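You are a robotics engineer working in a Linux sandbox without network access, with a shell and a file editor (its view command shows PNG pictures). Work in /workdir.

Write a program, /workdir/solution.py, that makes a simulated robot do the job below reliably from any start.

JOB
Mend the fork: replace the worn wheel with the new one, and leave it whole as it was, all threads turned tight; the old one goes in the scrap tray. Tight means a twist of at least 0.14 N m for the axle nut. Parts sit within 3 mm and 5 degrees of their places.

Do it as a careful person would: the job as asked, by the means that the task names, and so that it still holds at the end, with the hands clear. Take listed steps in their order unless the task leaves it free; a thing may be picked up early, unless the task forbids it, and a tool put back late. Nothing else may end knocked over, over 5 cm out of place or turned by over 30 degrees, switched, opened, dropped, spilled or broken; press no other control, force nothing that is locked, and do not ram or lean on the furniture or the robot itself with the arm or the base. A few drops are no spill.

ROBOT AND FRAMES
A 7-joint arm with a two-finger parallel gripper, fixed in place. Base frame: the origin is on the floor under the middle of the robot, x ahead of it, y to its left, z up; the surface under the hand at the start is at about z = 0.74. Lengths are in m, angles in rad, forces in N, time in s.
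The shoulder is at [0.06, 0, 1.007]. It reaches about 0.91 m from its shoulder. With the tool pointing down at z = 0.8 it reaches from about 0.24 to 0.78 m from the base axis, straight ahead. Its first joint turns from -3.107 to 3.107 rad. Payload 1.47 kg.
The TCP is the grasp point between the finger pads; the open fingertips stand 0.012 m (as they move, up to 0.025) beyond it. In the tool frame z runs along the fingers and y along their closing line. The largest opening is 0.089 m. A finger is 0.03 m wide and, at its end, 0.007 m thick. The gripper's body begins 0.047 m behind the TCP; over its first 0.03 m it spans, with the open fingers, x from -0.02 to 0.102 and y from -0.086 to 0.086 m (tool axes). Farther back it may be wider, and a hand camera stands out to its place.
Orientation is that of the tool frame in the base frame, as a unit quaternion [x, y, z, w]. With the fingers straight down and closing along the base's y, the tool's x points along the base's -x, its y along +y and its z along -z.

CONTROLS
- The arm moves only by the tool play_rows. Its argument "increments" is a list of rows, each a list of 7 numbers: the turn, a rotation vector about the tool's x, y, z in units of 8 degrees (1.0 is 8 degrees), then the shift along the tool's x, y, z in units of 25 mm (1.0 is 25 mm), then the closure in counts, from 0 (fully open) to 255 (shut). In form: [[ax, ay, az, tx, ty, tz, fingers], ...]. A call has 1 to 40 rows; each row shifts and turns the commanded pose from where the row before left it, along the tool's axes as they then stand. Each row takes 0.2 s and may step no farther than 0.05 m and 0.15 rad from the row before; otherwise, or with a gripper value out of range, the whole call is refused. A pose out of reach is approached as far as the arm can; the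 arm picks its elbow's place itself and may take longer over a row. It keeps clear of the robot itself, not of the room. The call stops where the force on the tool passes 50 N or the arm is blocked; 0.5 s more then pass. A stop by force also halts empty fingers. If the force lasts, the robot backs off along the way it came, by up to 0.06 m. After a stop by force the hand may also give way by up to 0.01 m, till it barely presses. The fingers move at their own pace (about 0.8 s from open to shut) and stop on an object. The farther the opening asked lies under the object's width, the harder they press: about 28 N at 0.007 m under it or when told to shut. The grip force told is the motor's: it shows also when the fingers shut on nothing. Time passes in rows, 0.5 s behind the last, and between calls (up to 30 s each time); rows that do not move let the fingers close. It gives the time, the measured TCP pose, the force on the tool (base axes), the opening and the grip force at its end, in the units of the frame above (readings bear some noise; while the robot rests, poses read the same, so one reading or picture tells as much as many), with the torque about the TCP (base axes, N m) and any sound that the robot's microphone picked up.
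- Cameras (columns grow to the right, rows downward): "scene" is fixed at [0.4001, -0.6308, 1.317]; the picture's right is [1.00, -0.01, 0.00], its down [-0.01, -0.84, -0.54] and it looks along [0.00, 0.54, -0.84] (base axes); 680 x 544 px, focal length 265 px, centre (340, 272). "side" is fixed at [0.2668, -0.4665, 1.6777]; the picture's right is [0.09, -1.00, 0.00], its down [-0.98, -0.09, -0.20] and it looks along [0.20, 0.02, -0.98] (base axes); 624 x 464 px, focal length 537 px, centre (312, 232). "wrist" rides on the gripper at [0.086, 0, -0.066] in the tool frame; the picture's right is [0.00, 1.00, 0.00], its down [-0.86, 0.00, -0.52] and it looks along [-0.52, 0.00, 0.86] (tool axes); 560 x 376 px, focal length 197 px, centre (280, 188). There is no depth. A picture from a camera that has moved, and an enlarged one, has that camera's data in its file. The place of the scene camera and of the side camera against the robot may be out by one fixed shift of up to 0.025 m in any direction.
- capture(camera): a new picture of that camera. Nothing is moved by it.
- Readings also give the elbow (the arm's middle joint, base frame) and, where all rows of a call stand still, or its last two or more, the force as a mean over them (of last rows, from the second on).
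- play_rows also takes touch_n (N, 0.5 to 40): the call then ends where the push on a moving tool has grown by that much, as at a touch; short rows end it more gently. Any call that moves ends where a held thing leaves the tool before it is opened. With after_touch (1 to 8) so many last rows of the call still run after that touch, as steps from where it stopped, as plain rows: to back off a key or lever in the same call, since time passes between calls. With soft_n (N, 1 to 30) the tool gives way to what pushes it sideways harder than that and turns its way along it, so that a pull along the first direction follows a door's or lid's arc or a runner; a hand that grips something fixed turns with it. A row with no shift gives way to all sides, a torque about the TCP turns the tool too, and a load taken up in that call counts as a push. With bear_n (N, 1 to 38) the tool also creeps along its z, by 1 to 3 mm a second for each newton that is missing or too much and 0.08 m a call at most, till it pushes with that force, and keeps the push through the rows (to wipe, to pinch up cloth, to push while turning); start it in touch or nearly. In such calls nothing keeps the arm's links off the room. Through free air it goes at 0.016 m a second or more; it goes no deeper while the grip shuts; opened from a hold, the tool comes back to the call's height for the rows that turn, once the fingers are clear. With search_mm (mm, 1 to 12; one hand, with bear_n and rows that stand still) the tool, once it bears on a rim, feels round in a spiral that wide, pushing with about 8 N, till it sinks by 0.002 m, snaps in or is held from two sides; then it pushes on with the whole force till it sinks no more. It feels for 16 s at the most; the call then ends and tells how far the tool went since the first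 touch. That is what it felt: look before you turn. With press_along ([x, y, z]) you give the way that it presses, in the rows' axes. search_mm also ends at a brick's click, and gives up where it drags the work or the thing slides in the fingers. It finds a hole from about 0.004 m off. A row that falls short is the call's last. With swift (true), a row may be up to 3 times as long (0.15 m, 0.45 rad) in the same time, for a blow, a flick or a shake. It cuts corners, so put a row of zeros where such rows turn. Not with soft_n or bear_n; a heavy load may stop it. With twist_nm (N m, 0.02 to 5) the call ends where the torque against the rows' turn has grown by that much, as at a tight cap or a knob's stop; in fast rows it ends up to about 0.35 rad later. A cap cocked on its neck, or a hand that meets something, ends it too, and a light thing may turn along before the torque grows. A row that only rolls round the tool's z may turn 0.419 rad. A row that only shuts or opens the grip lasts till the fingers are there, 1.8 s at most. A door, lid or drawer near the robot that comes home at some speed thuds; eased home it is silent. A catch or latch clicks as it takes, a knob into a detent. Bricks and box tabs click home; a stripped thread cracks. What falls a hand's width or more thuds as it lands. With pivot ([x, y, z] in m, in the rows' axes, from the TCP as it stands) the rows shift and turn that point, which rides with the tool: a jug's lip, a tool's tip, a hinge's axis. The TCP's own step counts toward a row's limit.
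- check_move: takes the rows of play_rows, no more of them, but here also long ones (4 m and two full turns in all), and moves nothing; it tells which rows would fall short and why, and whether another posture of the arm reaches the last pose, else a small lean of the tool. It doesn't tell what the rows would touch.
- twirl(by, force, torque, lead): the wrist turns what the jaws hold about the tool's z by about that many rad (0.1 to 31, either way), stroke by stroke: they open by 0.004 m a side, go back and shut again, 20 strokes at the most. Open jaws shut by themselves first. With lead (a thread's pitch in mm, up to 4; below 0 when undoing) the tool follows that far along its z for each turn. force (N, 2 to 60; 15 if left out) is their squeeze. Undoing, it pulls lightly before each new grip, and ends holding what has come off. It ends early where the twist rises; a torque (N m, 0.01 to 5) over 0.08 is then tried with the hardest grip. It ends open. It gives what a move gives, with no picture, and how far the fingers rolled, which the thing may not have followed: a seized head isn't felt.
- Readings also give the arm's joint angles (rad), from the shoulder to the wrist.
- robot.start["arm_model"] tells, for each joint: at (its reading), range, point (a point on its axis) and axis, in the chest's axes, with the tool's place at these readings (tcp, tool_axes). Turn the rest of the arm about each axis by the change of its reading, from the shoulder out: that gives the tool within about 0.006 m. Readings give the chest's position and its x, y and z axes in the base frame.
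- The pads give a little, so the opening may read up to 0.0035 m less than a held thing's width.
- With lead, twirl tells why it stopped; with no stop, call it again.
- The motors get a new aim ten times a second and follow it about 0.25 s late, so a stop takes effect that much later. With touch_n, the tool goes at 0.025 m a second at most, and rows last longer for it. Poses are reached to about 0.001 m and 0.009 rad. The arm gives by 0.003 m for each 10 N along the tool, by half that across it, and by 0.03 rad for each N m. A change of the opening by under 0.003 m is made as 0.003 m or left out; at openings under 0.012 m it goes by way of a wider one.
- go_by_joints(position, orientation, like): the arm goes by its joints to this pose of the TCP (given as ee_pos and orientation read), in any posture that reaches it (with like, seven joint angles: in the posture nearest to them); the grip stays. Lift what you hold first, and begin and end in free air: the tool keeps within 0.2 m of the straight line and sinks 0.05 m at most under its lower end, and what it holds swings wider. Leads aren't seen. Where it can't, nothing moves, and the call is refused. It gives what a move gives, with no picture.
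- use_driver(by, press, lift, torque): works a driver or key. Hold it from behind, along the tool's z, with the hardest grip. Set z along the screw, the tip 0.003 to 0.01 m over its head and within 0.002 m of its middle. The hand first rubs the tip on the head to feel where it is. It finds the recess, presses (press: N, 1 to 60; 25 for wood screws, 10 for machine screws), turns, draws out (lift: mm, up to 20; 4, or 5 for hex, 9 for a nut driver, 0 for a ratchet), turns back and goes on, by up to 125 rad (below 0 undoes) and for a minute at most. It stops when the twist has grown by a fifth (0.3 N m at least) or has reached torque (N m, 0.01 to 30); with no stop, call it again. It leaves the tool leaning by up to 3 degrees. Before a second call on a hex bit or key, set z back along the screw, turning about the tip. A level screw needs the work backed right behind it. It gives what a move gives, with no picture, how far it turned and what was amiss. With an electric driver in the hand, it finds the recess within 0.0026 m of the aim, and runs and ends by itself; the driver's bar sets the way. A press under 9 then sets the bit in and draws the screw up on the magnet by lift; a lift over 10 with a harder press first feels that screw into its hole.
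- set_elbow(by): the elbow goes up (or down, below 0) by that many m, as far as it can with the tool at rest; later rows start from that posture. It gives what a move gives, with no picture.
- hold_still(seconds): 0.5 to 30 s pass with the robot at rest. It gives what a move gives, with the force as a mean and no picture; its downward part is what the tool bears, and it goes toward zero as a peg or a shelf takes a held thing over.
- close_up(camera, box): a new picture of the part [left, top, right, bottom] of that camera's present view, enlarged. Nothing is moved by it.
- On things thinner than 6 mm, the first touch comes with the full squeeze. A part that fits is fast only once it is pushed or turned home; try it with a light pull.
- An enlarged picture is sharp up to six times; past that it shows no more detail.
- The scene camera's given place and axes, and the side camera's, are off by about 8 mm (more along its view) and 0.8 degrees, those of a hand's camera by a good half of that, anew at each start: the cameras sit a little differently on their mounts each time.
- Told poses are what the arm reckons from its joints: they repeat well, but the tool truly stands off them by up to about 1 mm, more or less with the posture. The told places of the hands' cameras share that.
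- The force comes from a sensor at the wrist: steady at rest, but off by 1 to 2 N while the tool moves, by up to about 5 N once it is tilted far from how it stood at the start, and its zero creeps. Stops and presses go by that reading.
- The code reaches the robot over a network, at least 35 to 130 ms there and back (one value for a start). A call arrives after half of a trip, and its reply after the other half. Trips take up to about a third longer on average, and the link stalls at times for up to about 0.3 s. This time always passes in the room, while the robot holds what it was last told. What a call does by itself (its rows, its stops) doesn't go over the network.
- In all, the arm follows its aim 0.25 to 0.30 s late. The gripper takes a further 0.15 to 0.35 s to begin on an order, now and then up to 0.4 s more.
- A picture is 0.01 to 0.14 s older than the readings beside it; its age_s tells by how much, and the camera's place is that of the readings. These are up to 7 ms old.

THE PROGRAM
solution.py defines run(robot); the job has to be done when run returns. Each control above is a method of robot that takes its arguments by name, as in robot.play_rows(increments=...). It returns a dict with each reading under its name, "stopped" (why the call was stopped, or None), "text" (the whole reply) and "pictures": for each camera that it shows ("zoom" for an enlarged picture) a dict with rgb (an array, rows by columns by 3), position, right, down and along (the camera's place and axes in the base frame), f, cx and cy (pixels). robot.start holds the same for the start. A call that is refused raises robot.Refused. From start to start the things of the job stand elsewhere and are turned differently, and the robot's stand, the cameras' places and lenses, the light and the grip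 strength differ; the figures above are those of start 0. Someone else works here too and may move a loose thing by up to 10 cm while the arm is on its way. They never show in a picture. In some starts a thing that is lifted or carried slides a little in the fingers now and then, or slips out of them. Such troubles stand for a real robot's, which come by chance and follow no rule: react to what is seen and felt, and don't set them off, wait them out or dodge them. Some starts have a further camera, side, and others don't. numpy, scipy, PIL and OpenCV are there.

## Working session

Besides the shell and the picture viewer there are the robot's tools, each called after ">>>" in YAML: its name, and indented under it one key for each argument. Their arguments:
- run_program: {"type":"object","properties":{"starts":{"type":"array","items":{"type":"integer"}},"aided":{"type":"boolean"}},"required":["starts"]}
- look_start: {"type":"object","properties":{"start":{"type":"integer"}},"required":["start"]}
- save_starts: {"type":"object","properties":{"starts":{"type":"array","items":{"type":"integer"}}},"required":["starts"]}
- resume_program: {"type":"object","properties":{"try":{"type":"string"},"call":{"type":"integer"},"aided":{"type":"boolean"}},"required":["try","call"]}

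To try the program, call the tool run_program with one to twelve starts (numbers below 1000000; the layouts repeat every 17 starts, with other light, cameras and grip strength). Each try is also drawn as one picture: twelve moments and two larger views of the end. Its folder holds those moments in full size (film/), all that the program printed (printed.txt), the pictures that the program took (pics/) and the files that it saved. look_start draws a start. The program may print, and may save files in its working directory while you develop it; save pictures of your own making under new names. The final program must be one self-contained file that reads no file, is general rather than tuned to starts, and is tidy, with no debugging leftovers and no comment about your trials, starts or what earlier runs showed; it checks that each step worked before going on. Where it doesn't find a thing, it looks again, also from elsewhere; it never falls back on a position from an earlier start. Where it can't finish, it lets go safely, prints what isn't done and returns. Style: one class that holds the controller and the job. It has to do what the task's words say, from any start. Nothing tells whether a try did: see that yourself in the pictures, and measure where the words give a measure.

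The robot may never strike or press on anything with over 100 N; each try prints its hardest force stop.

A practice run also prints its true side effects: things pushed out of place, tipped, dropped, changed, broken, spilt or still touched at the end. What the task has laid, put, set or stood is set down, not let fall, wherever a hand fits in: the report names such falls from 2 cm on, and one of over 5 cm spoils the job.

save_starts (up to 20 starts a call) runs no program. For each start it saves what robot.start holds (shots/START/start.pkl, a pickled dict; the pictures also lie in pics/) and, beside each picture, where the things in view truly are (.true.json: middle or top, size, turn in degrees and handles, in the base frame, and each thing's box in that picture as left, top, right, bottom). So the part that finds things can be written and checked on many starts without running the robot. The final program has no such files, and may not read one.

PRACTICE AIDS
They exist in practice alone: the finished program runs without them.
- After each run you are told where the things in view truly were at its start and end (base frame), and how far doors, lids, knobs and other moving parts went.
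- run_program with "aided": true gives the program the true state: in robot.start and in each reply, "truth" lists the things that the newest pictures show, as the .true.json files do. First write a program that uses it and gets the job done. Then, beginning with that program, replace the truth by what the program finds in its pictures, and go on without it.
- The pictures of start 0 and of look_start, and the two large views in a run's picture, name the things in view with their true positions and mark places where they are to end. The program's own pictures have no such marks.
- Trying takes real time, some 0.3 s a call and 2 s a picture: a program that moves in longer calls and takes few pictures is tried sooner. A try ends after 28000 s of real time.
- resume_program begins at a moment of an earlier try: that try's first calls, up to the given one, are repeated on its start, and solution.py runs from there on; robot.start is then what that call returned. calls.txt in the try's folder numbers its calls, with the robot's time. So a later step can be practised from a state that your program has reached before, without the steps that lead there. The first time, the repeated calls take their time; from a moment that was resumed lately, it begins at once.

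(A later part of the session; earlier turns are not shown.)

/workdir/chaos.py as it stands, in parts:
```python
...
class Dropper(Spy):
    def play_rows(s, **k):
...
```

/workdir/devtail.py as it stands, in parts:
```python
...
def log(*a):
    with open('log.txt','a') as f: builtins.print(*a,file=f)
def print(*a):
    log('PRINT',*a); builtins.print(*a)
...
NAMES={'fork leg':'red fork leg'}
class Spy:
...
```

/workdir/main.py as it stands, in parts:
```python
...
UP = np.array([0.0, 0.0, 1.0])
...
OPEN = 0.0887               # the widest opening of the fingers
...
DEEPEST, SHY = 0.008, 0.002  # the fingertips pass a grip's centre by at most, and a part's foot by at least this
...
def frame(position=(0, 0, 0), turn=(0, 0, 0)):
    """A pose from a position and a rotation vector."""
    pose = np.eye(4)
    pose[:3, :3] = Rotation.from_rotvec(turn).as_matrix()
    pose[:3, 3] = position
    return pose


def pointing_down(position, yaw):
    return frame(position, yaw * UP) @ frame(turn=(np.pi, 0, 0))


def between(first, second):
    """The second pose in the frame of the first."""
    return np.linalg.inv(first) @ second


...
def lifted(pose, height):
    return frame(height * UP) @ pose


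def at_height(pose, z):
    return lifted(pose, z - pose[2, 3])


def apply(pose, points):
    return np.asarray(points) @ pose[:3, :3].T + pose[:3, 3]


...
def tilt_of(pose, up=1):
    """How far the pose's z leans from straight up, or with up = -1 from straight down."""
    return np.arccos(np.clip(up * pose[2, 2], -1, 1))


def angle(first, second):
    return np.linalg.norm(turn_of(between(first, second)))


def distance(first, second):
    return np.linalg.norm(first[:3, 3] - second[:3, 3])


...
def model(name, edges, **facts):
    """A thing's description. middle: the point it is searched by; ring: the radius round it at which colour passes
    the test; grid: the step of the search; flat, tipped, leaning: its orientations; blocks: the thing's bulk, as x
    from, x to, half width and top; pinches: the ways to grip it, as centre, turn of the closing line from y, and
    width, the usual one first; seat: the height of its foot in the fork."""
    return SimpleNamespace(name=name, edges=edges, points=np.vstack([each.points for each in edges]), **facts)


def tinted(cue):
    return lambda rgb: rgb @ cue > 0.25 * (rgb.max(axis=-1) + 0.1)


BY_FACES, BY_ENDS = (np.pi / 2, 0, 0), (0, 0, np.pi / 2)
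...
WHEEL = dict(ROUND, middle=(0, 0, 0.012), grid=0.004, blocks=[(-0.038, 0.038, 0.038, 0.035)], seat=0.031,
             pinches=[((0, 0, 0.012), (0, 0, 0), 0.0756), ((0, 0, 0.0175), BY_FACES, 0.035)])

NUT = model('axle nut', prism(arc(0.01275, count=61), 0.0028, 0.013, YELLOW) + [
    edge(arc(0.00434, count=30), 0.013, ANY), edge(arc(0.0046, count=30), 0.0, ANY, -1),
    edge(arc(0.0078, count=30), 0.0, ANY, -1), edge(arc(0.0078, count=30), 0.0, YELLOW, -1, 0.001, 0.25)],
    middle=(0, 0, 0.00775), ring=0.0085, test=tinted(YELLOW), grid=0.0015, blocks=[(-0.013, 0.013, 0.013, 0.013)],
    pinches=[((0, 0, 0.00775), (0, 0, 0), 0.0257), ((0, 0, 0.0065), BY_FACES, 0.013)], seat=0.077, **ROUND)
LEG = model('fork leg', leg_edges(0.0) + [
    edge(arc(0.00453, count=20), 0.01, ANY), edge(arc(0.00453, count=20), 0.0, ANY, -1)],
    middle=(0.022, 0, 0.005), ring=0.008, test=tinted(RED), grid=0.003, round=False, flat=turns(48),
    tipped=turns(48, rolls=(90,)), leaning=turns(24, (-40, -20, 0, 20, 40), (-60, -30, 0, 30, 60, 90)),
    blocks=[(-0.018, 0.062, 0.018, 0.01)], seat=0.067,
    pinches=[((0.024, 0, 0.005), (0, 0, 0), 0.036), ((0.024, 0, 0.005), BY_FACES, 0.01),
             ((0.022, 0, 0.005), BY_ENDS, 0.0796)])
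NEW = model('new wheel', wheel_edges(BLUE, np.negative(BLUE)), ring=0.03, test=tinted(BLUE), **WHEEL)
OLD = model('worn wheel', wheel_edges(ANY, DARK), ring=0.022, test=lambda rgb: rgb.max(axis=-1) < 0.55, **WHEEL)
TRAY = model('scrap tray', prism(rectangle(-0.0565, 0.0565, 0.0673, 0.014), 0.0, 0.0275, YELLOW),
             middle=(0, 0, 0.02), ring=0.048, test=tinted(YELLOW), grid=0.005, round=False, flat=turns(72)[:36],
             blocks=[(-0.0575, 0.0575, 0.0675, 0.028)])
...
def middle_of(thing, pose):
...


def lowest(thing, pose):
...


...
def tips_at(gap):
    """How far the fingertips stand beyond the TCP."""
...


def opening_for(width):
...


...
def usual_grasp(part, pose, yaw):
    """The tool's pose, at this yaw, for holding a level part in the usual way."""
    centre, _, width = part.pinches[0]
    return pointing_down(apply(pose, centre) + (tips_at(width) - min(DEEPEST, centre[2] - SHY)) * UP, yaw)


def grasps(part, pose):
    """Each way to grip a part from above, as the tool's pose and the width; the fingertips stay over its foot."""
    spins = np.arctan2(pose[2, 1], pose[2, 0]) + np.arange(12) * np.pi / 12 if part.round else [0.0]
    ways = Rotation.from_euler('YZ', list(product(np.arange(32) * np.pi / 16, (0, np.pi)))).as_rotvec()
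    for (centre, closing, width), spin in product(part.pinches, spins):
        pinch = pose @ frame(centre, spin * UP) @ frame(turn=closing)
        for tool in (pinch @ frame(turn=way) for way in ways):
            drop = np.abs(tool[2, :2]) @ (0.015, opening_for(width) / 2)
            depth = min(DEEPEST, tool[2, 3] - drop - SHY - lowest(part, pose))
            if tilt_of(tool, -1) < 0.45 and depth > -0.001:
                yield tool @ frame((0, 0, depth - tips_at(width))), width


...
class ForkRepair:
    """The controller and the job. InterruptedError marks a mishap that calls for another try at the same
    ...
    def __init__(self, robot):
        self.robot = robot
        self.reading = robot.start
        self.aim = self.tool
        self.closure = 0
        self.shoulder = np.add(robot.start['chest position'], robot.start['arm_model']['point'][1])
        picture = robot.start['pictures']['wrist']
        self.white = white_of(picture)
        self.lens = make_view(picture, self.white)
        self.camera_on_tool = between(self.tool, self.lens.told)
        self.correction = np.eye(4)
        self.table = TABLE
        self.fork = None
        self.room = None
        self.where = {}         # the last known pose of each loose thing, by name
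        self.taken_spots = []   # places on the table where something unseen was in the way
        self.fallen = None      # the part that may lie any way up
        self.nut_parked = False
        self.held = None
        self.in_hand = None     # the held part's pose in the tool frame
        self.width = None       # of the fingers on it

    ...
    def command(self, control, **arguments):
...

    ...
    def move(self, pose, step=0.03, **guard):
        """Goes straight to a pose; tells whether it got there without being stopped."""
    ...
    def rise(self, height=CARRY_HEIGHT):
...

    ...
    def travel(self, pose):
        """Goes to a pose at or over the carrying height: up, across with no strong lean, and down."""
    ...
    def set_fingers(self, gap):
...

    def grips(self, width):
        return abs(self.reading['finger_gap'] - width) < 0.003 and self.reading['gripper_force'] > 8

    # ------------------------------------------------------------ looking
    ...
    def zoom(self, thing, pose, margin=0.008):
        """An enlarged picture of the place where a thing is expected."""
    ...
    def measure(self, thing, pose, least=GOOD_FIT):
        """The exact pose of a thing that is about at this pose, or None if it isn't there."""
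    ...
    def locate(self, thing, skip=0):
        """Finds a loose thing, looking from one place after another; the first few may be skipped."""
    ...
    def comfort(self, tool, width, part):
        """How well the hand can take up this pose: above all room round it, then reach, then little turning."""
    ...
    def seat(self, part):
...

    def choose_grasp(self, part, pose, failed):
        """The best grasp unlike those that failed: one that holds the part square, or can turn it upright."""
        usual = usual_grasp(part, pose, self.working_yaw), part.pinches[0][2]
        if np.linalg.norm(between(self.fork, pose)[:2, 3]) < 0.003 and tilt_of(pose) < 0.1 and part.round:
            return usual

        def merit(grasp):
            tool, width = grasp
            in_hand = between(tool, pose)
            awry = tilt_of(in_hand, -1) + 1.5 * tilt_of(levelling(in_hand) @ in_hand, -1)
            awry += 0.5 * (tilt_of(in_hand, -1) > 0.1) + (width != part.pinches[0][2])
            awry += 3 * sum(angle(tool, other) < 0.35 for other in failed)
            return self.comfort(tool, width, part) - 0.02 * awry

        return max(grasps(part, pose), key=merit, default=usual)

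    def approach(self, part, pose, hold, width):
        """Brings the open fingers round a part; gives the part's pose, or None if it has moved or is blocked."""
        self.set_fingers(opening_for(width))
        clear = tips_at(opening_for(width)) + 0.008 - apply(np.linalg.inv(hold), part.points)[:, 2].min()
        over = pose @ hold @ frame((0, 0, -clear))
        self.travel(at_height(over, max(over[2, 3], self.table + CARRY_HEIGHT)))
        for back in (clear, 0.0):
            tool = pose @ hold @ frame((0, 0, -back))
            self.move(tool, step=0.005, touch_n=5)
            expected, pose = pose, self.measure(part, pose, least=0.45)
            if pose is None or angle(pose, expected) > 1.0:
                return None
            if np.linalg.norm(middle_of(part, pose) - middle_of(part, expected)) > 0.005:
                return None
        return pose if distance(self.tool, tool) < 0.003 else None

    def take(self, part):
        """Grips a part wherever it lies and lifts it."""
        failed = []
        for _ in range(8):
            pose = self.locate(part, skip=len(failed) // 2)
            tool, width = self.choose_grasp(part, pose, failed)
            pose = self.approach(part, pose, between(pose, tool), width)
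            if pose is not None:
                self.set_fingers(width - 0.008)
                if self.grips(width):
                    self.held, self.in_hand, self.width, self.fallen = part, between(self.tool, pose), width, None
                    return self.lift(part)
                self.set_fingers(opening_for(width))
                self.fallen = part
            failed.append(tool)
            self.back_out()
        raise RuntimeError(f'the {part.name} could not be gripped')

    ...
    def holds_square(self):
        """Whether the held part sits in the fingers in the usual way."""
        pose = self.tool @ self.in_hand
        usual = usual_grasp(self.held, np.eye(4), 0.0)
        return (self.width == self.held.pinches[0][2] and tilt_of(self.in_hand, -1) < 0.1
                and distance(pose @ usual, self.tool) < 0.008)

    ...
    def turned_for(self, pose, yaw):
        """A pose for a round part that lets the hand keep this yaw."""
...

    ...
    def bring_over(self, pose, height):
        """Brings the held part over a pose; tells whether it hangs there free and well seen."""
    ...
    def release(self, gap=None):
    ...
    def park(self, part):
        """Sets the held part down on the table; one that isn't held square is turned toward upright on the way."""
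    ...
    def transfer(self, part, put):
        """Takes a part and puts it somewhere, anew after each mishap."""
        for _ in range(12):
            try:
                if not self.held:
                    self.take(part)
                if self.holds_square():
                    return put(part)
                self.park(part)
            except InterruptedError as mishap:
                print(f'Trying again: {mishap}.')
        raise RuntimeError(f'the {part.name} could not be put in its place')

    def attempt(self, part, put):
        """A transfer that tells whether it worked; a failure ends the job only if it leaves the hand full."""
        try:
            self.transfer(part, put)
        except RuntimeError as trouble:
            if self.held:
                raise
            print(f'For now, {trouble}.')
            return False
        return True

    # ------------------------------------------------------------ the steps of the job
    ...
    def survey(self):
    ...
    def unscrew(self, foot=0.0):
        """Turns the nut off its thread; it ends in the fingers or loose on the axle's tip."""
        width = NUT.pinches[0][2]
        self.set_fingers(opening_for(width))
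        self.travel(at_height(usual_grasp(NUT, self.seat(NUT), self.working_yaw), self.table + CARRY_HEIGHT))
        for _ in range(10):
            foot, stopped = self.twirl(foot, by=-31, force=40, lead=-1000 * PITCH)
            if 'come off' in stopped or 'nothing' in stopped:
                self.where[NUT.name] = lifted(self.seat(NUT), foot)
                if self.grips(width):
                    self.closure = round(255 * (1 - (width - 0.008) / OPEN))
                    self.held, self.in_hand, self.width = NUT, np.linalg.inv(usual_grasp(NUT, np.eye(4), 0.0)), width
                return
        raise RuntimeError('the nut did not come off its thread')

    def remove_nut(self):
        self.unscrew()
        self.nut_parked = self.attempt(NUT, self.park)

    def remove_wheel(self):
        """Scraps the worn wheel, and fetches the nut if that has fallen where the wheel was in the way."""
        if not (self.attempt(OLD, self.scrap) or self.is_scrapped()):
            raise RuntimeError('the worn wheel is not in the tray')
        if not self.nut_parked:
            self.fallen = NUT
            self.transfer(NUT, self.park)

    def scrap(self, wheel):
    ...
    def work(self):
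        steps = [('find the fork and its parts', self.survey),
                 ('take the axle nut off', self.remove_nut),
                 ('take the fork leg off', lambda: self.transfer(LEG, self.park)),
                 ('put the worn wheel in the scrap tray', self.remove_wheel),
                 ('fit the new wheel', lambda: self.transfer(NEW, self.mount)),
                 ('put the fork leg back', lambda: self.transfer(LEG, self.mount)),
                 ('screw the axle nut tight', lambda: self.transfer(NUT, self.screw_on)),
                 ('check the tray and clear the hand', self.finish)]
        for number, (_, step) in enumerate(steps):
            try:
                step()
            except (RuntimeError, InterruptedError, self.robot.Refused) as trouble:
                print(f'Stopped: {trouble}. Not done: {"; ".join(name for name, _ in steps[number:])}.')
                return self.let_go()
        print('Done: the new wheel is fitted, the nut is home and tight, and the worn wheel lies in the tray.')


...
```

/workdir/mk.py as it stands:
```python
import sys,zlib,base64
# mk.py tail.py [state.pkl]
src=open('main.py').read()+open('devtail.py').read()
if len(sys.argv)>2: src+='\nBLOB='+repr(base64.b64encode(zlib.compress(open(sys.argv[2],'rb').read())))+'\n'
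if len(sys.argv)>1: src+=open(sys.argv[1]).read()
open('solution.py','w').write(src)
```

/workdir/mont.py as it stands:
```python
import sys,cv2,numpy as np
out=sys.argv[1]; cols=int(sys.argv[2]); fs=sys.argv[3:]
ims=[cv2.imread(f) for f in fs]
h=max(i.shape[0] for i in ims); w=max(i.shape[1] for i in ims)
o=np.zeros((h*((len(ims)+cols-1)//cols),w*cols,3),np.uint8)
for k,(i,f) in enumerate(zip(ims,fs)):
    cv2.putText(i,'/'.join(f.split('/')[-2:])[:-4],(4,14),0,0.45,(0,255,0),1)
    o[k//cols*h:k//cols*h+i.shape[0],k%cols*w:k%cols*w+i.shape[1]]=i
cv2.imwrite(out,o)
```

```bash
cd /workdir; ls runs/028_start81; sed -n '/DROP 260/,$p' runs/028_start81/log.txt | cut -c1-200 | head -20; sed -n '/DROP 331/,$p' runs/028_start80/log.txt | cut -c1-200 | head -60
```

```text
calls.txt
film
film.png
log.txt
pics
printed.txt
room.png
solution.py
DROP 260 worn wheel from [ 185.5 -125.7  140.4] to [ 197.2 -135.5   21.1] tilt 0
PRINT Trying again: the worn wheel slipped out of the fingers.
  measure 265 worn wheel q0.96 [ 196.7 -135.1    4.6] y45.0 t0.0 err [-0.4  0.4  1. ] true tilt 0
  spot 265 [ 196.7 -135.1    4.6] y45.0 t0.0 cpu0.3
  choose_grasp 265 [ 196.7 -135.1   25.5] y-102.3 t180.0 0.0756 cpu0.1
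  measure 270 worn wheel q0.91 [ 196.3 -135.2    4.6] y45.0 t0.0 err [-0.8  0.3  1. ] true tilt 0
  measure 272 worn wheel q0.85 [ 195.5 -135.5    4.6] y45.0 t0.0 err [-0.9 -0.7  1. ] true tilt 0
  inhand 274 q0.83 [ 2.   0.9 -2.4] t0.4 0.0785 F [0.4, 0.0, 3.6] err [-1.3 -0.4  0.8] true tilt 0
  measure 278 scrap tray q0.00 None 
  spot 282 None cpu0.9
  measure 284 scrap tray q0.00 None 
  spot 288 None cpu1.0
  measure 290 scrap tray q0.01 None 
  spot 294 None cpu1.1
  measure 297 scrap tray q0.01 None 
  spot 301 None cpu0.9
  measure 303 scrap tray q0.01 None 
  spot 307 None cpu0.9
  measure 309 scrap tray q0.01 None 
  spot 313 None cpu1.0
DROP 331 fork leg from [ 14.5 -28.7 134.6] to [-15.2 -45.7  11.1] tilt 0
PRINT Trying again: the fork leg slipped out of the fingers.
  measure 343 fork leg q0.84 [-30.6 -33.    4.6] y-35.8 t0.0 err [ 2.4 -0.2 -1.5] true tilt 0
  spot 343 [-30.6 -33.    4.6] y-35.8 t0.0 cpu8.3
  choose_grasp 343 [-14.5 -48.4  24.9] y54.2 t168.7 0.0796 cpu0.0
  measure 348 fork leg q0.45 [-30.8 -32.7   5.2] y-36.6 t0.0 err [ 2.  -0.1 -0.9] true tilt 0
  measure 350 fork leg q0.39 None 
  measure 363 fork leg q0.87 [-30.8 -33.1   5.3] y-35.9 t0.0 err [ 2.1 -0.3 -0.8] true tilt 0
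  spot 363 [-30.8 -33.1   5.3] y-35.9 t0.0 cpu11.2
  choose_grasp 363 [-14.8 -48.4  25.6] y54.1 t168.7 0.0796 cpu0.0
  measure 368 fork leg q0.47 [-31.1 -33.3   5.2] y-36.0 t0.0 err [ 1.9 -0.5 -0.9] true tilt 0
  measure 370 fork leg q0.37 None 
  measure 383 fork leg q0.62 [-31.3 -33.7   5.2] y-35.7 t0.0 err [ 1.7 -0.8 -0.9] true tilt 0
  spot 383 [-31.3 -33.7   5.2] y-35.7 t0.0 cpu6.9
  choose_grasp 383 [-11.7 -44.1  25.4] y54.3 t168.8 0.0796 cpu0.0
    stop 387 play_rows 5 stopped in row 20: the force on the tool changed by as much as was asked; the commanded pose now lies on the r [0.4778, -0.4598, 0.785] [1.2, 1.4, 1.3]
  measure 388 fork leg q0.14 None 
  measure 401 fork leg q0.62 [-31.5 -34.    4.5] y-35.7 t0.0 err [ 1.6 -1.1 -1.6] true tilt 0
  spot 401 [-31.5 -34.    4.5] y-35.7 t0.0 cpu7.0
  choose_grasp 401 [ -8.1 -50.8  33.7] y144.3 t168.8 0.0360 cpu0.0
    stop 405 play_rows 5 stopped in row 12: the force on the tool changed by as much as was asked; the commanded pose now lies on the r [0.4669, -0.4663, 0.8262] [-0.3, 0.4, 2.4]
  measure 406 fork leg q0.82 [-31.  -33.    5.6] y-35.7 t0.0 err [ 2.  -0.2 -0.5] true tilt 0
    stop 407 play_rows 5 stopped in row 3: the force on the tool changed by as much as was asked; the commanded pose now lies on the ro [0.4675, -0.4669, 0.8257] [-0.2, 0.2, 2.1]
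  measure 408 fork leg q0.83 [-31.1 -33.2   5.4] y-35.8 t0.0 err [ 1.9 -0.3 -0.7] true tilt 0
  spot 420 None cpu8.6
  measure 432 fork leg q0.75 [-26.2 -32.4   2.4] y-36.6 t7.7 err [ 5.9  0.1 -1.9] true tilt 0
  spot 432 [-26.2 -32.4   2.4] y-36.6 t7.7 cpu10.4
  choose_grasp 432 [ -3.  -53.1  32.9] y-34.2 t161.5 0.0360 cpu0.0
    stop 436 play_rows 5 stopped in row 14: the force on the tool changed by as much as was asked; the commanded pose now lies on the r [0.4597, -0.4745, 0.8192] [-1.0, -0.2, 2.1]
  measure 437 fork leg q0.73 [-31.3 -33.1   5.9] y-35.9 t3.5 err [ 1.5 -0.5 -0. ] true tilt 0
    stop 438 play_rows 5 stopped in row 3: the force on the tool changed by as much as was asked; the commanded pose now lies on the ro [0.46, -0.4738, 0.8191] [-0.7, 0.2, 2.4]
  measure 439 fork leg q0.93 [-31.4 -33.2   5.8] y-35.9 t0.0 err [ 1.6 -0.4 -0.3] true tilt 0
  spot 454 None cpu9.8
  measure 466 fork leg q0.66 [-25.9 -30.8   5.4] y-36.7 t17.6 err [5.8 0.7 0.3] true tilt 0
  spot 466 [-25.9 -30.8   5.4] y-36.7 t17.6 cpu11.4
  choose_grasp 466 [-13.2 -51.2  34.9] y143.3 t162.4 0.0360 cpu0.0
    stop 470 play_rows 5 stopped in row 15: the force on the tool changed by as much as was asked; the commanded pose now lies on the r [0.4667, -0.4546, 0.8183] [-1.9, 0.3, 2.5]
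  measure 471 fork leg q0.51 [-28.6 -32.    5.2] y-36.1 t16.9 err [ 3.2 -0.2  0.4] true tilt 0
    stop 472 play_rows 5 stopped in row 3: the force on the tool changed by as much as was asked; the commanded pose now lies on the ro [0.4679, -0.4553, 0.8185] [-2.1, 0.1, 2.4]
  measure 473 fork leg q0.53 [-28.6 -31.7   5. ] y-36.2 t16.4 err [3.2 0.1 0.3] true tilt 0
  measure 487 fork leg q0.76 [-27.  -32.4   2.3] y-36.4 t7.3 err [ 5.2  0.  -2.5] true tilt 0
  spot 487 [-27.  -32.4   2.3] y-36.4 t7.3 cpu10.3
  choose_grasp 487 [-10.8 -48.   30.6] y-36.4 t172.7 0.0360 cpu0.0
    stop 491 play_rows 5 stopped in row 13: the force on the tool changed by as much as was asked; the commanded pose now lies on the r [0.4718, -0.4595, 0.8247] [-1.5, 0.2, 2.6]
  measure 492 fork leg q0.82 [-31.  -32.8   5.9] y-35.9 t3.7 err [ 1.8 -0.3 -0.1] true tilt 0
    stop 493 play_rows 5 stopped in row 3: the force on the tool changed by as much as was asked; the commanded pose now lies on the ro [0.4721, -0.4594, 0.8247] [-0.6, 0.8, 3.0]
  measure 494 fork leg q0.89 [-31.4 -33.3   5.9] y-35.9 t0.0 err [ 1.6 -0.5 -0.2] true tilt 0
  measure 508 fork leg q0.76 [-26.3 -32.2   2.3] y-36.6 t7.5 err [ 5.9  0.3 -2.1] true tilt 0
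  spot 508 [-26.3 -32.2   2.3] y-36.6 t7.5 cpu11.1
  choose_grasp 508 [-13.2 -48.6  24.8] y54.8 t162.3 0.0796 cpu0.0
  measure 513 fork leg q0.37 None 
PRINT Stopped: the fork leg could not be gripped. Not done: put the fork leg back; screw the axle nut tight; check the tray and clear the hand.
END 517 1068.8 142.722006849 elbow 1.08 wound 0.73
```

View /workdir/runs/028_start81/film.png

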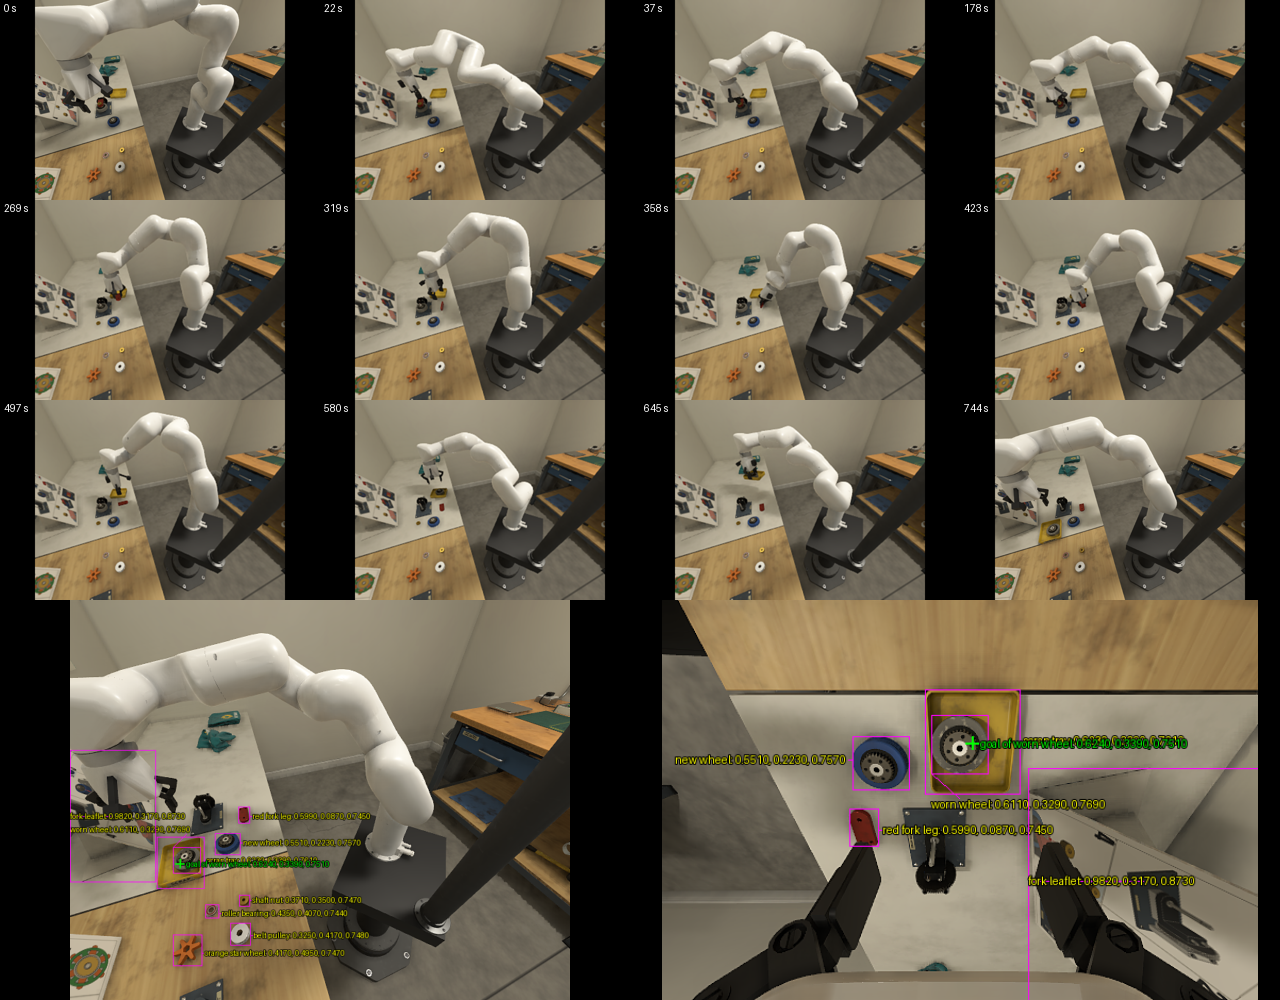

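```bash
cd /workdir; cat runs/02[1-8]*/log.txt | grep inhand | sed -E 's/.* t[0-9.]+ ([0-9.]+) F.*/\1/' | sort -n | uniq -c | awk '{printf "%s:%s ",$2,$1}'; echo; grep -h "DROP.*worn wheel" runs/02[3-8]*/log.txt | cut -c1-120 | wc -l; grep -h "held thing left" runs/0*/log.txt | wc -l
```

```text
0.0099:3 0.0255:70 0.0256:40 0.0257:44 0.0258:14 0.0259:27 0.026:120 0.0261:50 0.0265:1 0.0358:6 0.0359:66 0.036:196 0.0361:66 0.0364:1 0.0737:2 0.0751:8 0.0752:16 0.0753:6 0.0755:82 0.0756:222 0.0757:58 0.0759:6 0.076:7 0.0785:7 0.0795:6 0.08:4 0.0805:3 
38
41
```

```bash
cd /workdir; cat > ed3.py <<'E'
s=open('main.py').read()
def rep(a,b):
    global s
    assert s.count(a)==1,(s.count(a),a); s=s.replace(a,b)
rep('''        return abs(self.reading['finger_gap'] - width) < 0.003 and self.reading['gripper_force'] > 8
''','''        """Whether the fingers press on a thing this wide, and on nothing along with it."""
        return -0.003 < self.reading['finger_gap'] - width < 0.0015 and self.reading['gripper_force'] > 8
''')
rep('''BY_ENDS, 0.0796)''','''BY_ENDS, 0.08)''')
rep('''        for back in (clear, 0.0):
            tool = pose @ hold @ frame((0, 0, -back))
            self.move(tool, step=0.005, touch_n=5)
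            expected, pose = pose, self.measure(part, pose, least=0.45)
            if pose is None or angle(pose, expected) > 1.0:
                return None
            if np.linalg.norm(middle_of(part, pose) - middle_of(part, expected)) > 0.005:
                return None
        return pose if distance(self.tool, tool) < 0.003 else None
''','''        for back in (clear, 0.0):
            tool = pose @ hold @ frame((0, 0, -back))
            self.move(tool, step=0.005, touch_n=5)
            expected, pose = pose, self.measure(part, pose, least=0.45)
            if pose is None and part is self.fallen:      # it may lie half hidden
                pose = expected
            if pose is None or angle(pose, expected) > 1.0 or distance(self.tool, tool) > 0.003:
                return None
            if np.linalg.norm(middle_of(part, pose) - middle_of(part, expected)) > 0.005:
                return None
        return pose
''')
rep('''        for _ in range(12):
            try:''','''        for _ in range(20):
            try:''')
rep('''        """A transfer that tells whether it worked; a failure ends the job only if it leaves the hand full."""
        try:
            self.transfer(part, put)
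        except RuntimeError as trouble:
            if self.held:
                raise
            print(f'For now, {trouble}.')
            return False
        return True
''','''        """A transfer that tells whether it worked; it may fail only with the part out of the hand and off the axle."""
        try:
            self.transfer(part, put)
        except RuntimeError as trouble:
            if self.held or distance(self.where[part.name], self.seat(part)) < 0.01:
                raise
            print(f'For now, {trouble}.')
            self.fallen = part
            return False
        return True

    def take_off(self, part):
        """Parks a part; one that falls out of the hand's way is fetched when the wheel is off."""
        if not self.attempt(part, self.park):
            self.strays.append(part)

    def put_back(self, part, put, below):
        """Puts a part on the axle; if it falls out of the hand's way, the parts below it come off to fetch it."""
        if not self.attempt(part, put):
            for other in reversed(below):
                self.transfer(other, self.park)
            self.attempt(part, self.park)
            for other in below:
                self.transfer(other, self.mount)
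            self.transfer(part, put)
''')
rep('''        self.nut_parked = self.attempt(NUT, self.park)
''','''        self.take_off(NUT)
''')
rep('''        """Scraps the worn wheel, and fetches the nut if that has fallen where the wheel was in the way."""
''','')
rep('''        if not self.nut_parked:
            self.fallen = NUT
            self.transfer(NUT, self.park)
''','''        for part in self.strays:
            self.transfer(part, self.park)
''')
rep('''        self.nut_parked = False
''','''        self.strays = []        # fallen parts that are still to be fetched
''')
rep('''lambda: self.transfer(LEG, self.park))''','''lambda: self.take_off(LEG))''')
rep('''lambda: self.transfer(LEG, self.mount))''','''lambda: self.put_back(LEG, self.mount, [NEW]))''')
rep('''lambda: self.transfer(NUT, self.screw_on))''','''lambda: self.put_back(NUT, self.screw_on, [NEW, LEG]))''')
open('main.py','w').write(s)
E
python ed3.py; python -c "import main"; awk 'length>120{print FILENAME":"FNR": "length}' main.py
cat > tray_drop.py <<'E'

# ---- practice harness: lets the wheel fall into the tray once
class J(ForkRepair):
    once=True
    def lower_onto(self,pose,force):
        if self.held is OLD and self.once:
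            self.once=False
            self.move(lifted(self.aim,0.03)); self.closure=0
            self.robot.play_rows(increments=[[0]*7]*3); self.closure=60
            self.command('play_rows',increments=[[0]*6+[60]]*3)
        return super().lower_onto(pose,force)
    def put_back(self,*a): raise RuntimeError('enough')
def run(robot):
    s=Spy(robot); J(s).work()
E
python mk.py tray_drop.py
```

```text
(no output)
```

>>> run_program:
  starts: [85,86]
  aided: true

```text
start 85: the program ran to its end; ended at 411 s after 136 calls; force stops 0; side effects: none; picture: runs/029_start85/film.png
truly, at the start (base frame, m): new wheel middle [0.554, -0.235, 0.757], turned -13.0 degrees; red fork leg middle [0.47, -0.392, 0.812], turned -90.0 degrees; axle nut middle [0.47, -0.37, 0.824], turned -90.0 degrees; worn wheel middle [0.47, -0.37, 0.789], turned -90.0 degrees; scrap tray top [0.435, -0.581, 0.744], turned -68.0 degrees; roller bearing middle [0.445, -0.02, 0.744], turned 71.0 degrees; shaft nut middle [0.36, -0.015, 0.747], turned -90.0 degrees; orange star wheel middle [0.495, 0.055, 0.747], turned 2.0 degrees; belt pulley middle [0.375, 0.065, 0.748], turned -90.0 degrees; roller shaft middle [0.46, 0.18, 0.83], turned -90.0 degrees
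truly, at the end (base frame, m): new wheel middle [0.47, -0.37, 0.789], turned 75.0 degrees; red fork leg middle [0.35, -0.361, 0.745], turned -90.0 degrees; axle nut middle [0.456, -0.26, 0.747], turned -100.0 degrees; worn wheel middle [0.436, -0.581, 0.761], turned 20.0 degrees; scrap tray top [0.435, -0.581, 0.744], turned -68.0 degrees; scrap tray middle [0.435, -0.581, 0.754], turned -68.0 degrees; fork leaflet middle [0.803, -0.428, 0.873], turned -85.0 degrees; roller bearing middle [0.445, -0.02, 0.744], turned 71.0 degrees; shaft nut middle [0.36, -0.015, 0.747], turned -90.0 degrees
Trying again: the worn wheel slipped out of the fingers.
Stopped: enough. Not done: put the fork leg back; screw the axle nut tight; check the tray and clear the hand.

start 86: the program ran to its end; ended at 398 s after 136 calls; force stops 0; side effects: none; picture: runs/029_start86/film.png
truly, at the start (base frame, m): new wheel middle [0.366, -0.179, 0.757], turned 135.0 degrees; red fork leg middle [0.47, -0.392, 0.812], turned -90.0 degrees; axle nut middle [0.47, -0.37, 0.824], turned -90.0 degrees; worn wheel middle [0.47, -0.37, 0.789], turned -90.0 degrees; scrap tray top [0.336, -0.537, 0.744], turned -101.0 degrees; shaft nut middle [0.36, -0.015, 0.747], turned -90.0 degrees; roller bearing middle [0.445, -0.02, 0.744], turned 71.0 degrees; belt pulley middle [0.375, 0.065, 0.748], turned -90.0 degrees; roller shaft middle [0.46, 0.18, 0.83], turned -90.0 degrees; orange star wheel middle [0.495, 0.055, 0.747], turned 2.0 degrees
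truly, at the end (base frame, m): new wheel middle [0.471, -0.37, 0.789], turned -86.0 degrees; red fork leg middle [0.351, -0.362, 0.745], turned -90.0 degrees; axle nut middle [0.471, -0.259, 0.747], turned -98.0 degrees; worn wheel middle [0.335, -0.538, 0.761], turned -119.0 degrees; scrap tray top [0.336, -0.537, 0.744], turned -101.0 degrees; scrap tray middle [0.336, -0.537, 0.754], turned -101.0 degrees; fork leaflet middle [0.781, -0.459, 0.873], turned -89.0 degrees; roller bearing middle [0.445, -0.02, 0.744], turned 71.0 degrees; shaft nut middle [0.36, -0.015, 0.747], turned -90.0 degrees
Trying again: the worn wheel slipped out of the fingers.
Stopped: enough. Not done: put the fork leg back; screw the axle nut tight; check the tray and clear the hand.
```

```bash
cd /workdir; sed -n '/transfer worn wheel/,/transfer new wheel/p' runs/029_start85/log.txt | cut -c1-170
```

```text
== 53 290s transfer worn wheel scrap
  measure 56 worn wheel q0.82 [ 0.2 -0.3 31.8] y0.0 t0.0 err [ 0.1  0.1 -0.3] true tilt 0
  choose_grasp 56 [ 0.2 -0.3 52.7] y180.0 t180.0 0.0756 cpu0.0
  measure 61 worn wheel q0.82 [-0.1 -0.1 31.9] y0.0 t0.0 err [-0.3  0.3 -0.2] true tilt 0
  measure 63 worn wheel q0.79 [-0.7  0.  31.7] y0.0 t0.0 err [-0.9  0.4 -0.4] true tilt 0
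  inhand 65 q0.78 [0.5 0.4 0.2] t0.4 0.0755 F [-0.5, 0.9, 0.3] err [-0.9  0.5 -0.2] true tilt 0
  measure 69 scrap tray q0.74 [211.7 -32.9   0.7] y-157.8 t0.0 err [0.4 1.3 0.1] true tilt 0
  inhand 72 q0.87 [0.2 0.3 0. ] t0.2 0.0755 F [-0.1, 1.0, -1.4] err [-0.7  0.6 -0.7] true tilt 0
  inhand 74 q0.88 [ 0.4  0.3 -0.4] t0.3 0.0755 F [-0.3, 0.9, -1.4] err [-0.5  0.9 -0.6] true tilt 0
  measure 75 scrap tray q0.62 [210.6 -33.1   0.4] y-157.6 t0.0 err [-0.7  1.1 -0.2] true tilt 0
PRINT Trying again: the worn wheel slipped out of the fingers.
  measure 84 worn wheel q0.98 [212.8 -32.6   4.1] y90.3 t0.0 err [ 0.5  0.7 -0. ] true tilt 0
  spot 84 [212.8 -32.6   4.1] y90.3 t0.0 cpu0.2
  choose_grasp 84 [212.8 -32.6  25. ] y55.9 t180.0 0.0756 cpu0.1
  measure 89 worn wheel q0.93 [212.  -32.6   4.3] y90.3 t0.0 err [-0.3  0.7  0.2] true tilt 0
  measure 91 worn wheel q0.86 [212.2 -32.    4. ] y90.3 t0.0 err [-0.1  1.3 -0.1] true tilt 0
  inhand 93 q0.85 [-0.5 -0.8 -0.9] t0.2 0.0755 F [-0.7, 1.5, 2.3] err [0.7 0.9 0.1] true tilt 0
  measure 97 scrap tray q0.67 [212.  -33.3   0.4] y-157.6 t0.0 err [ 0.7  1.  -0.2] true tilt 0
  inhand 100 q0.87 [ 0.6  0.2 -7.6] t0.5 0.0755 F [-0.9, 1.0, -1.6] err [-0.4  1.2 -0.5] true tilt 0
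  inhand 102 q0.88 [ 1.   0.  -7.7] t0.6 0.0755 F [-0.6, 0.9, -1.8] err [-0.2  1.2 -0.2] true tilt 1
  measure 103 scrap tray q0.61 [211.4 -33.2   0.6] y-157.6 t0.0 err [ 0.   1.1 -0. ] true tilt 0
  lower 104 0.8 off [ 0.2 -1. ] [-0.5, 1.0, -1.7]
  measure 109 scrap tray q1.00 [212.1 -33.1   0.7] y-157.5 t0.0 err [0.8 1.1 0.1] true tilt 0
  measure 111 worn wheel q0.98 [212.4 -32.7   4.3] y-153.0 t0.0 err [1.1 0.6 0.2] true tilt 0
  is_scrapped 111 True cpu0.1
== 111 367s transfer new wheel mount
```

```bash
cd /workdir; cat > hub.py <<'E'

def run(robot):
    s=Spy(robot); j=ForkRepair(s); j.survey()
    pose=j.locate(NEW)
    for k in range(5):
        j.set_fingers(0.063)
        tool=pointing_down(apply(pose,(0,0,0.0265+tips_at(0.042))),j.working_yaw+0.13*k)
        j.travel(at_height(tool,j.table+0.135)) if k==0 else None
        ok=j.move(tool,step=0.005,touch_n=5)
        if k==0: v=j.zoom(NEW,pose)
        j.set_fingers(0.033); log('hub',k,ok,j.reading['finger_gap'],j.reading['gripper_force'],j.reading['force'])
        j.move(lifted(tool,0.02),step=0.005,touch_n=15); log('  up',j.reading['finger_gap'],j.reading['force'],s.T['new wheel']['centre'])
        v=j.zoom(NEW,lifted(pose,0.02)); log('  ',s.T['new wheel']['centre'],s.T['new wheel']['tilt'])
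        j.move(tool,step=0.005,touch_n=5)
    j.set_fingers(0.063); j.rise()
E
python mk.py hub.py
```

```text
(no output)
```

>>> run_program:
  starts: [86]
  aided: true

```text
start 86: the program ran to its end; ended at 90 s after 57 calls; force stops 0; side effects: none; picture: runs/030_start86/film.png
truly, at the start (base frame, m): new wheel middle [0.366, -0.179, 0.757], turned 135.0 degrees; red fork leg middle [0.47, -0.392, 0.812], turned -90.0 degrees; axle nut middle [0.47, -0.37, 0.824], turned -90.0 degrees; worn wheel middle [0.47, -0.37, 0.789], turned -90.0 degrees; scrap tray top [0.336, -0.537, 0.744], turned -101.0 degrees; shaft nut middle [0.36, -0.015, 0.747], turned -90.0 degrees; roller bearing middle [0.445, -0.02, 0.744], turned 71.0 degrees; belt pulley middle [0.375, 0.065, 0.748], turned -90.0 degrees; roller shaft middle [0.46, 0.18, 0.83], turned -90.0 degrees; orange star wheel middle [0.495, 0.055, 0.747], turned 2.0 degrees
truly, at the end (base frame, m): new wheel middle [0.366, -0.179, 0.757], turned 135.0 degrees; red fork leg middle [0.47, -0.392, 0.812], turned -90.0 degrees; axle nut middle [0.47, -0.37, 0.824], turned -90.0 degrees; worn wheel middle [0.47, -0.37, 0.789], turned -90.0 degrees; scrap tray top [0.336, -0.537, 0.744], turned -101.0 degrees; shaft nut middle [0.36, -0.015, 0.747], turned -90.0 degrees; roller bearing middle [0.445, -0.02, 0.744], turned 71.0 degrees; belt pulley middle [0.375, 0.065, 0.748], turned -90.0 degrees; orange star wheel middle [0.495, 0.055, 0.747], turned 2.0 degrees; roller shaft middle [0.46, 0.18, 0.83], turned -90.0 degrees; scrap tray middle [0.336, -0.537, 0.754], turned -101.0 degrees
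```

```bash
cd /workdir; sed -n '/^hub/,$p' runs/030_start86/log.txt | cut -c1-170; ls runs/030_start86/pics/*.png | tail -7; python mont.py my/m.png 2 $(ls runs/030_start86/pics/*zoom.png | tail -7 | head -4)
```

```text
hub 0 True 0.0457 27.8 [-1.5, 0.5, 1.7]
  up 0.0457 [0.2, 0.1, -1.8] [0.367, -0.179, 0.778]
   [0.367, -0.179, 0.778] 0
hub 1 True 0.0454 27.7 [0.9, -0.3, 0.1]
  up 0.0454 [0.0, -0.1, -2.0] [0.367, -0.179, 0.778]
   [0.367, -0.179, 0.778] 0
hub 2 True 0.0457 27.6 [0.6, 0.1, 0.2]
  up 0.0457 [0.4, -0.3, -1.7] [0.367, -0.179, 0.777]
   [0.367, -0.179, 0.777] 0
hub 3 True 0.0454 27.8 [0.4, 0.8, 0.9]
  up 0.0454 [0.2, -0.2, -1.8] [0.367, -0.179, 0.777]
   [0.367, -0.179, 0.777] 0
hub 4 True 0.0457 27.5 [0.6, 0.0, -0.1]
  up 0.0457 [0.3, 0.1, -1.8] [0.366, -0.179, 0.778]
   [0.366, -0.179, 0.778] 0
runs/030_start86/pics/028_zoom.png
runs/030_start86/pics/035_zoom.png
runs/030_start86/pics/038_zoom.png
runs/030_start86/pics/045_zoom.png
runs/030_start86/pics/052_zoom.png
runs/030_start86/pics/059_zoom.png
runs/030_start86/pics/066_zoom.png
```

View /workdir/my/m.png

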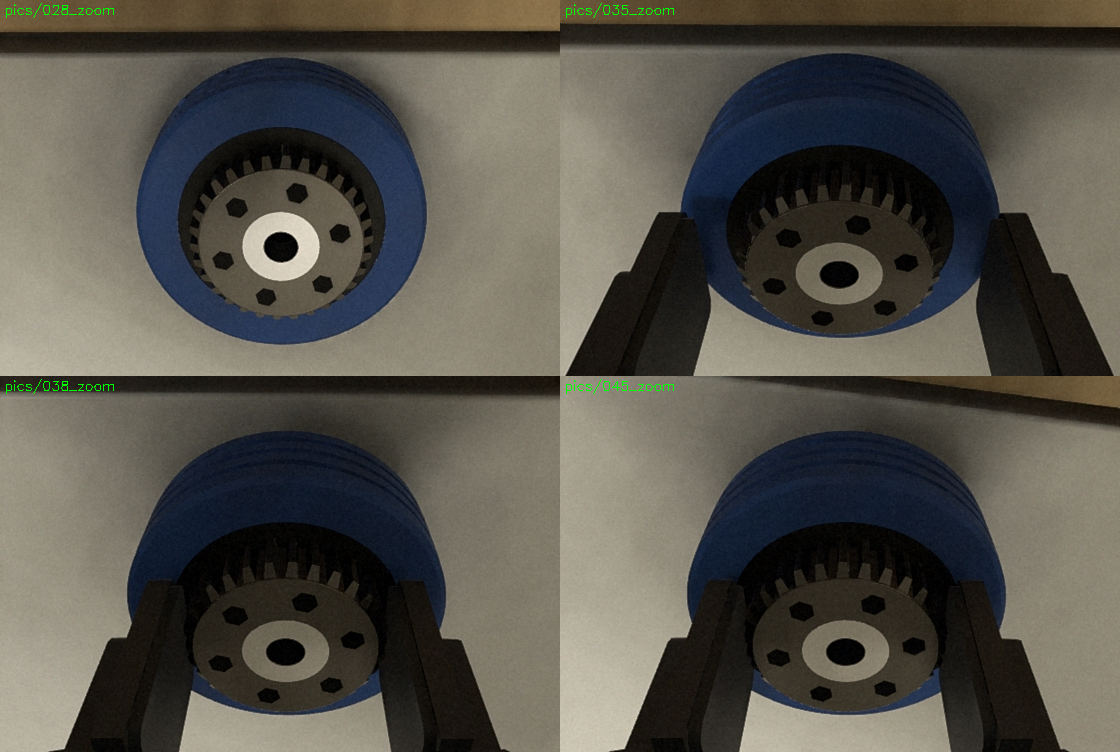

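```bash
cd /workdir; cat > ed4.py <<'E'
s=open('main.py').read()
def rep(a,b,n=1):
    global s
    assert s.count(a)==n,(s.count(a),a); s=s.replace(a,b)
rep('''    from, x to, half width and top; pinches: the ways to grip it, as centre, turn of the closing line from y, and
    width, the usual one first; seat: the height of its foot in the fork."""''','''    from, x to, half width and top; pinches: the ways to grip it, the usual one first; seat: the height of its foot
    in the fork."""''')
rep('''def tinted(cue):''','''def pinch(centre, width, closing=(0, 0, 0), lean=np.inf):
    """A way to grip a part: closing turns the closing line from its y; lean limits the fingers' angle to its axis."""
    return SimpleNamespace(centre=centre, width=width, closing=closing, lean=lean)


def tinted(cue):''')
rep('''             pinches=[((0, 0, 0.012), (0, 0, 0), 0.0756), ((0, 0, 0.0175), BY_FACES, 0.035)])''',
'''             pinches=[pinch((0, 0, 0.012), 0.0756), pinch((0, 0, 0.0175), 0.035, BY_FACES),
                      pinch((0, 0, 0.0345), 0.0456, lean=0.1)])''')
rep('''pinches=[((0, 0, 0.00775), (0, 0, 0), 0.0257), ((0, 0, 0.0065), BY_FACES, 0.013)]''','''pinches=[pinch((0, 0, 0.00775), 0.0257), pinch((0, 0, 0.0065), 0.013, BY_FACES)]''')
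rep('''    pinches=[((0.024, 0, 0.005), (0, 0, 0), 0.036), ((0.024, 0, 0.005), BY_FACES, 0.01),
             ((0.022, 0, 0.005), BY_ENDS, 0.08)])''','''    pinches=[pinch((0.024, 0, 0.005), 0.036), pinch((0.024, 0, 0.005), 0.01, BY_FACES),
             pinch((0.022, 0, 0.005), 0.08, BY_ENDS), pinch((0.046, 0, 0.005), 0.036), pinch((0.004, 0, 0.005), 0.036)])''')
rep('''    centre, _, width = part.pinches[0]
    return pointing_down(apply(pose, centre) + (tips_at(width) - min(DEEPEST, centre[2] - SHY)) * UP, yaw)''',
'''    grip = part.pinches[0]
    return pointing_down(apply(pose, grip.centre) + (tips_at(grip.width) - min(DEEPEST, grip.centre[2] - SHY)) * UP, yaw)''')
rep('''    """Each way to grip a part from above, as the tool's pose and the width; the fingertips stay over its foot."""''',
'''    """Each way to grip a part from above, as the tool's pose and the pinch; the fingertips stay over its foot."""''')
rep('''    for (centre, closing, width), spin in product(part.pinches, spins):
        pinch = pose @ frame(centre, spin * UP) @ frame(turn=closing)
        for tool in (pinch @ frame(turn=way) for way in ways):
            drop = np.abs(tool[2, :2]) @ (0.015, opening_for(width) / 2)
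            depth = min(DEEPEST, tool[2, 3] - drop - SHY - lowest(part, pose))
            if tilt_of(tool, -1) < 0.45 and depth > -0.001:
                yield tool @ frame((0, 0, depth - tips_at(width))), width
''','''    for grip, spin in product(part.pinches, spins):
        centre = pose @ frame(grip.centre, spin * UP) @ frame(turn=grip.closing)
        for tool in (centre @ frame(turn=way) for way in ways):
            drop = np.abs(tool[2, :2]) @ (0.015, opening_for(grip.width) / 2)
            depth = min(DEEPEST, tool[2, 3] - drop - SHY - lowest(part, pose))
            if tilt_of(tool, -1) < 0.45 and depth > -0.001 and tilt_of(between(pose, tool), -1) < grip.lean:
                yield tool @ frame((0, 0, depth - tips_at(grip.width))), grip
''')
rep('''        usual = usual_grasp(part, pose, self.working_yaw), part.pinches[0][2]
''','''        usual = usual_grasp(part, pose, self.working_yaw), part.pinches[0]
''')
rep('''            tool, width = grasp
''','''            tool, grip = grasp
''')
rep('''(width != part.pinches[0][2])''','''(grip is not part.pinches[0])''')
rep('''            return self.comfort(tool, width, part) - 0.02 * awry''','''            return self.comfort(tool, grip.width, part) - 0.02 * awry''')
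rep('''            tool, width = self.choose_grasp(part, pose, failed)
''','''            tool, grip = self.choose_grasp(part, pose, failed)
            width = grip.width
''')
rep('''self.held.pinches[0][2]''','''self.held.pinches[0].width''')
rep('''NUT.pinches[0][2]''','''NUT.pinches[0].width''')
open('main.py','w').write(s)
E
python ed4.py; python -c "import main"; awk 'length>120{print FILENAME":"FNR": "length}' main.py; grep -n "pinches" main.py
```

```text
main.py:280: 121
162:    from, x to, half width and top; pinches: the ways to grip it, the usual one first; seat: the height of its foot
180:             pinches=[pinch((0, 0, 0.012), 0.0756), pinch((0, 0, 0.0175), 0.035, BY_FACES),
187:    pinches=[pinch((0, 0, 0.00775), 0.0257), pinch((0, 0, 0.0065), 0.013, BY_FACES)], seat=0.077, **ROUND)
193:    pinches=[pinch((0.024, 0, 0.005), 0.036), pinch((0.024, 0, 0.005), 0.01, BY_FACES),
279:    grip = part.pinches[0]
287:    for grip, spin in product(part.pinches, spins):
782:        usual = usual_grasp(part, pose, self.working_yaw), part.pinches[0]
790:            awry += 0.5 * (tilt_of(in_hand, -1) > 0.1) + (grip is not part.pinches[0])
846:        return (self.width == self.held.pinches[0].width and tilt_of(self.in_hand, -1) < 0.1
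1057:        width = NUT.pinches[0].width
```

```bash
cd /workdir; cat > ed5.py <<'E'
s=open('main.py').read()
def rep(a,b,n=1):
    global s
    assert s.count(a)==n,(s.count(a),a); s=s.replace(a,b)
rep('''    return pointing_down(apply(pose, grip.centre) + (tips_at(grip.width) - min(DEEPEST, grip.centre[2] - SHY)) * UP, yaw)''',
'''    depth = min(DEEPEST, grip.centre[2] - SHY)
    return pointing_down(apply(pose, grip.centre) + (tips_at(grip.width) - depth) * UP, yaw)''')
rep('''sum(angle(tool, other) < 0.35 for other in failed)''','''sum(angle(tool, other) < 0.35 and distance(tool, other) < 0.012 for other in failed)''')
open('main.py','w').write(s)
E
python ed5.py
cat > staged.py <<'E'

# ---- practice harness: puts parts in awkward places to exercise the recovery code
import random
class J(ForkRepair):
    todo={'worn wheel','fork leg','axle nut'}
    def fumble(self):
        c=int(max(0,255*(1-(self.width+0.012)/OPEN)))
        self.robot.play_rows(increments=[[0]*6+[c]]*3)
        self.robot.play_rows(increments=[[0,0,0,0,0,-1,c]]*4)
        self.todo=self.todo-{self.held.name}
        t=self.robot.T.get(NAMES.get(self.held.name,self.held.name))
        log('DROP',self.robot.n,self.held.name,'to',apply(np.linalg.inv(self.fork),t['centre'])*1000,'tilt',t['tilt'])
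        self.closure=min(255,self.closure+12)
        self.command('play_rows',increments=[[0]*6+[self.closure]])
    def lower_onto(self,pose,force):
        if self.held is OLD and OLD.name in self.todo and force==4:
            t=self.where[TRAY.name]; r=self.rng
            self.move(frame(t[:3,:3]@(r.choice((-1,1))*r.uniform(.008,.014),r.choice((-1,1))*r.uniform(.018,.024),-0.006))@self.aim,touch_n=3); self.fumble()
        return super().lower_onto(pose,force)
    def mount(self,part):
        if part is NEW and NUT.name in self.todo:       # the nut goes under the wheel's place first
            self.park(NEW); self.take(NUT); a=self.rng.uniform(2.0,4.3)
            pose=self.turned_for(self.fork@frame((0.036*np.cos(a),0.036*np.sin(a),0.0075)),self.working_yaw)
            self.bring_over(pose,0.03); self.lower_onto(pose,3); self.release(); self.todo=self.todo-{NUT.name}
            log('DROP staged nut',np.degrees(a)); self.fallen=None; self.take(NEW)
        super().mount(part)
def run(robot):
    s=Spy(robot); j=J(s); j.rng=random.Random(int(robot.start['pictures']['wrist']['rgb'].sum()))
    try: j.work()
    except Exception: log(traceback.format_exc()); raise
    log('END',s.n,s.t,time.process_time(),'elbow',s.low,'wound',round(s.wound,2))
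E
python mk.py staged.py
```

```text
(no output)
```

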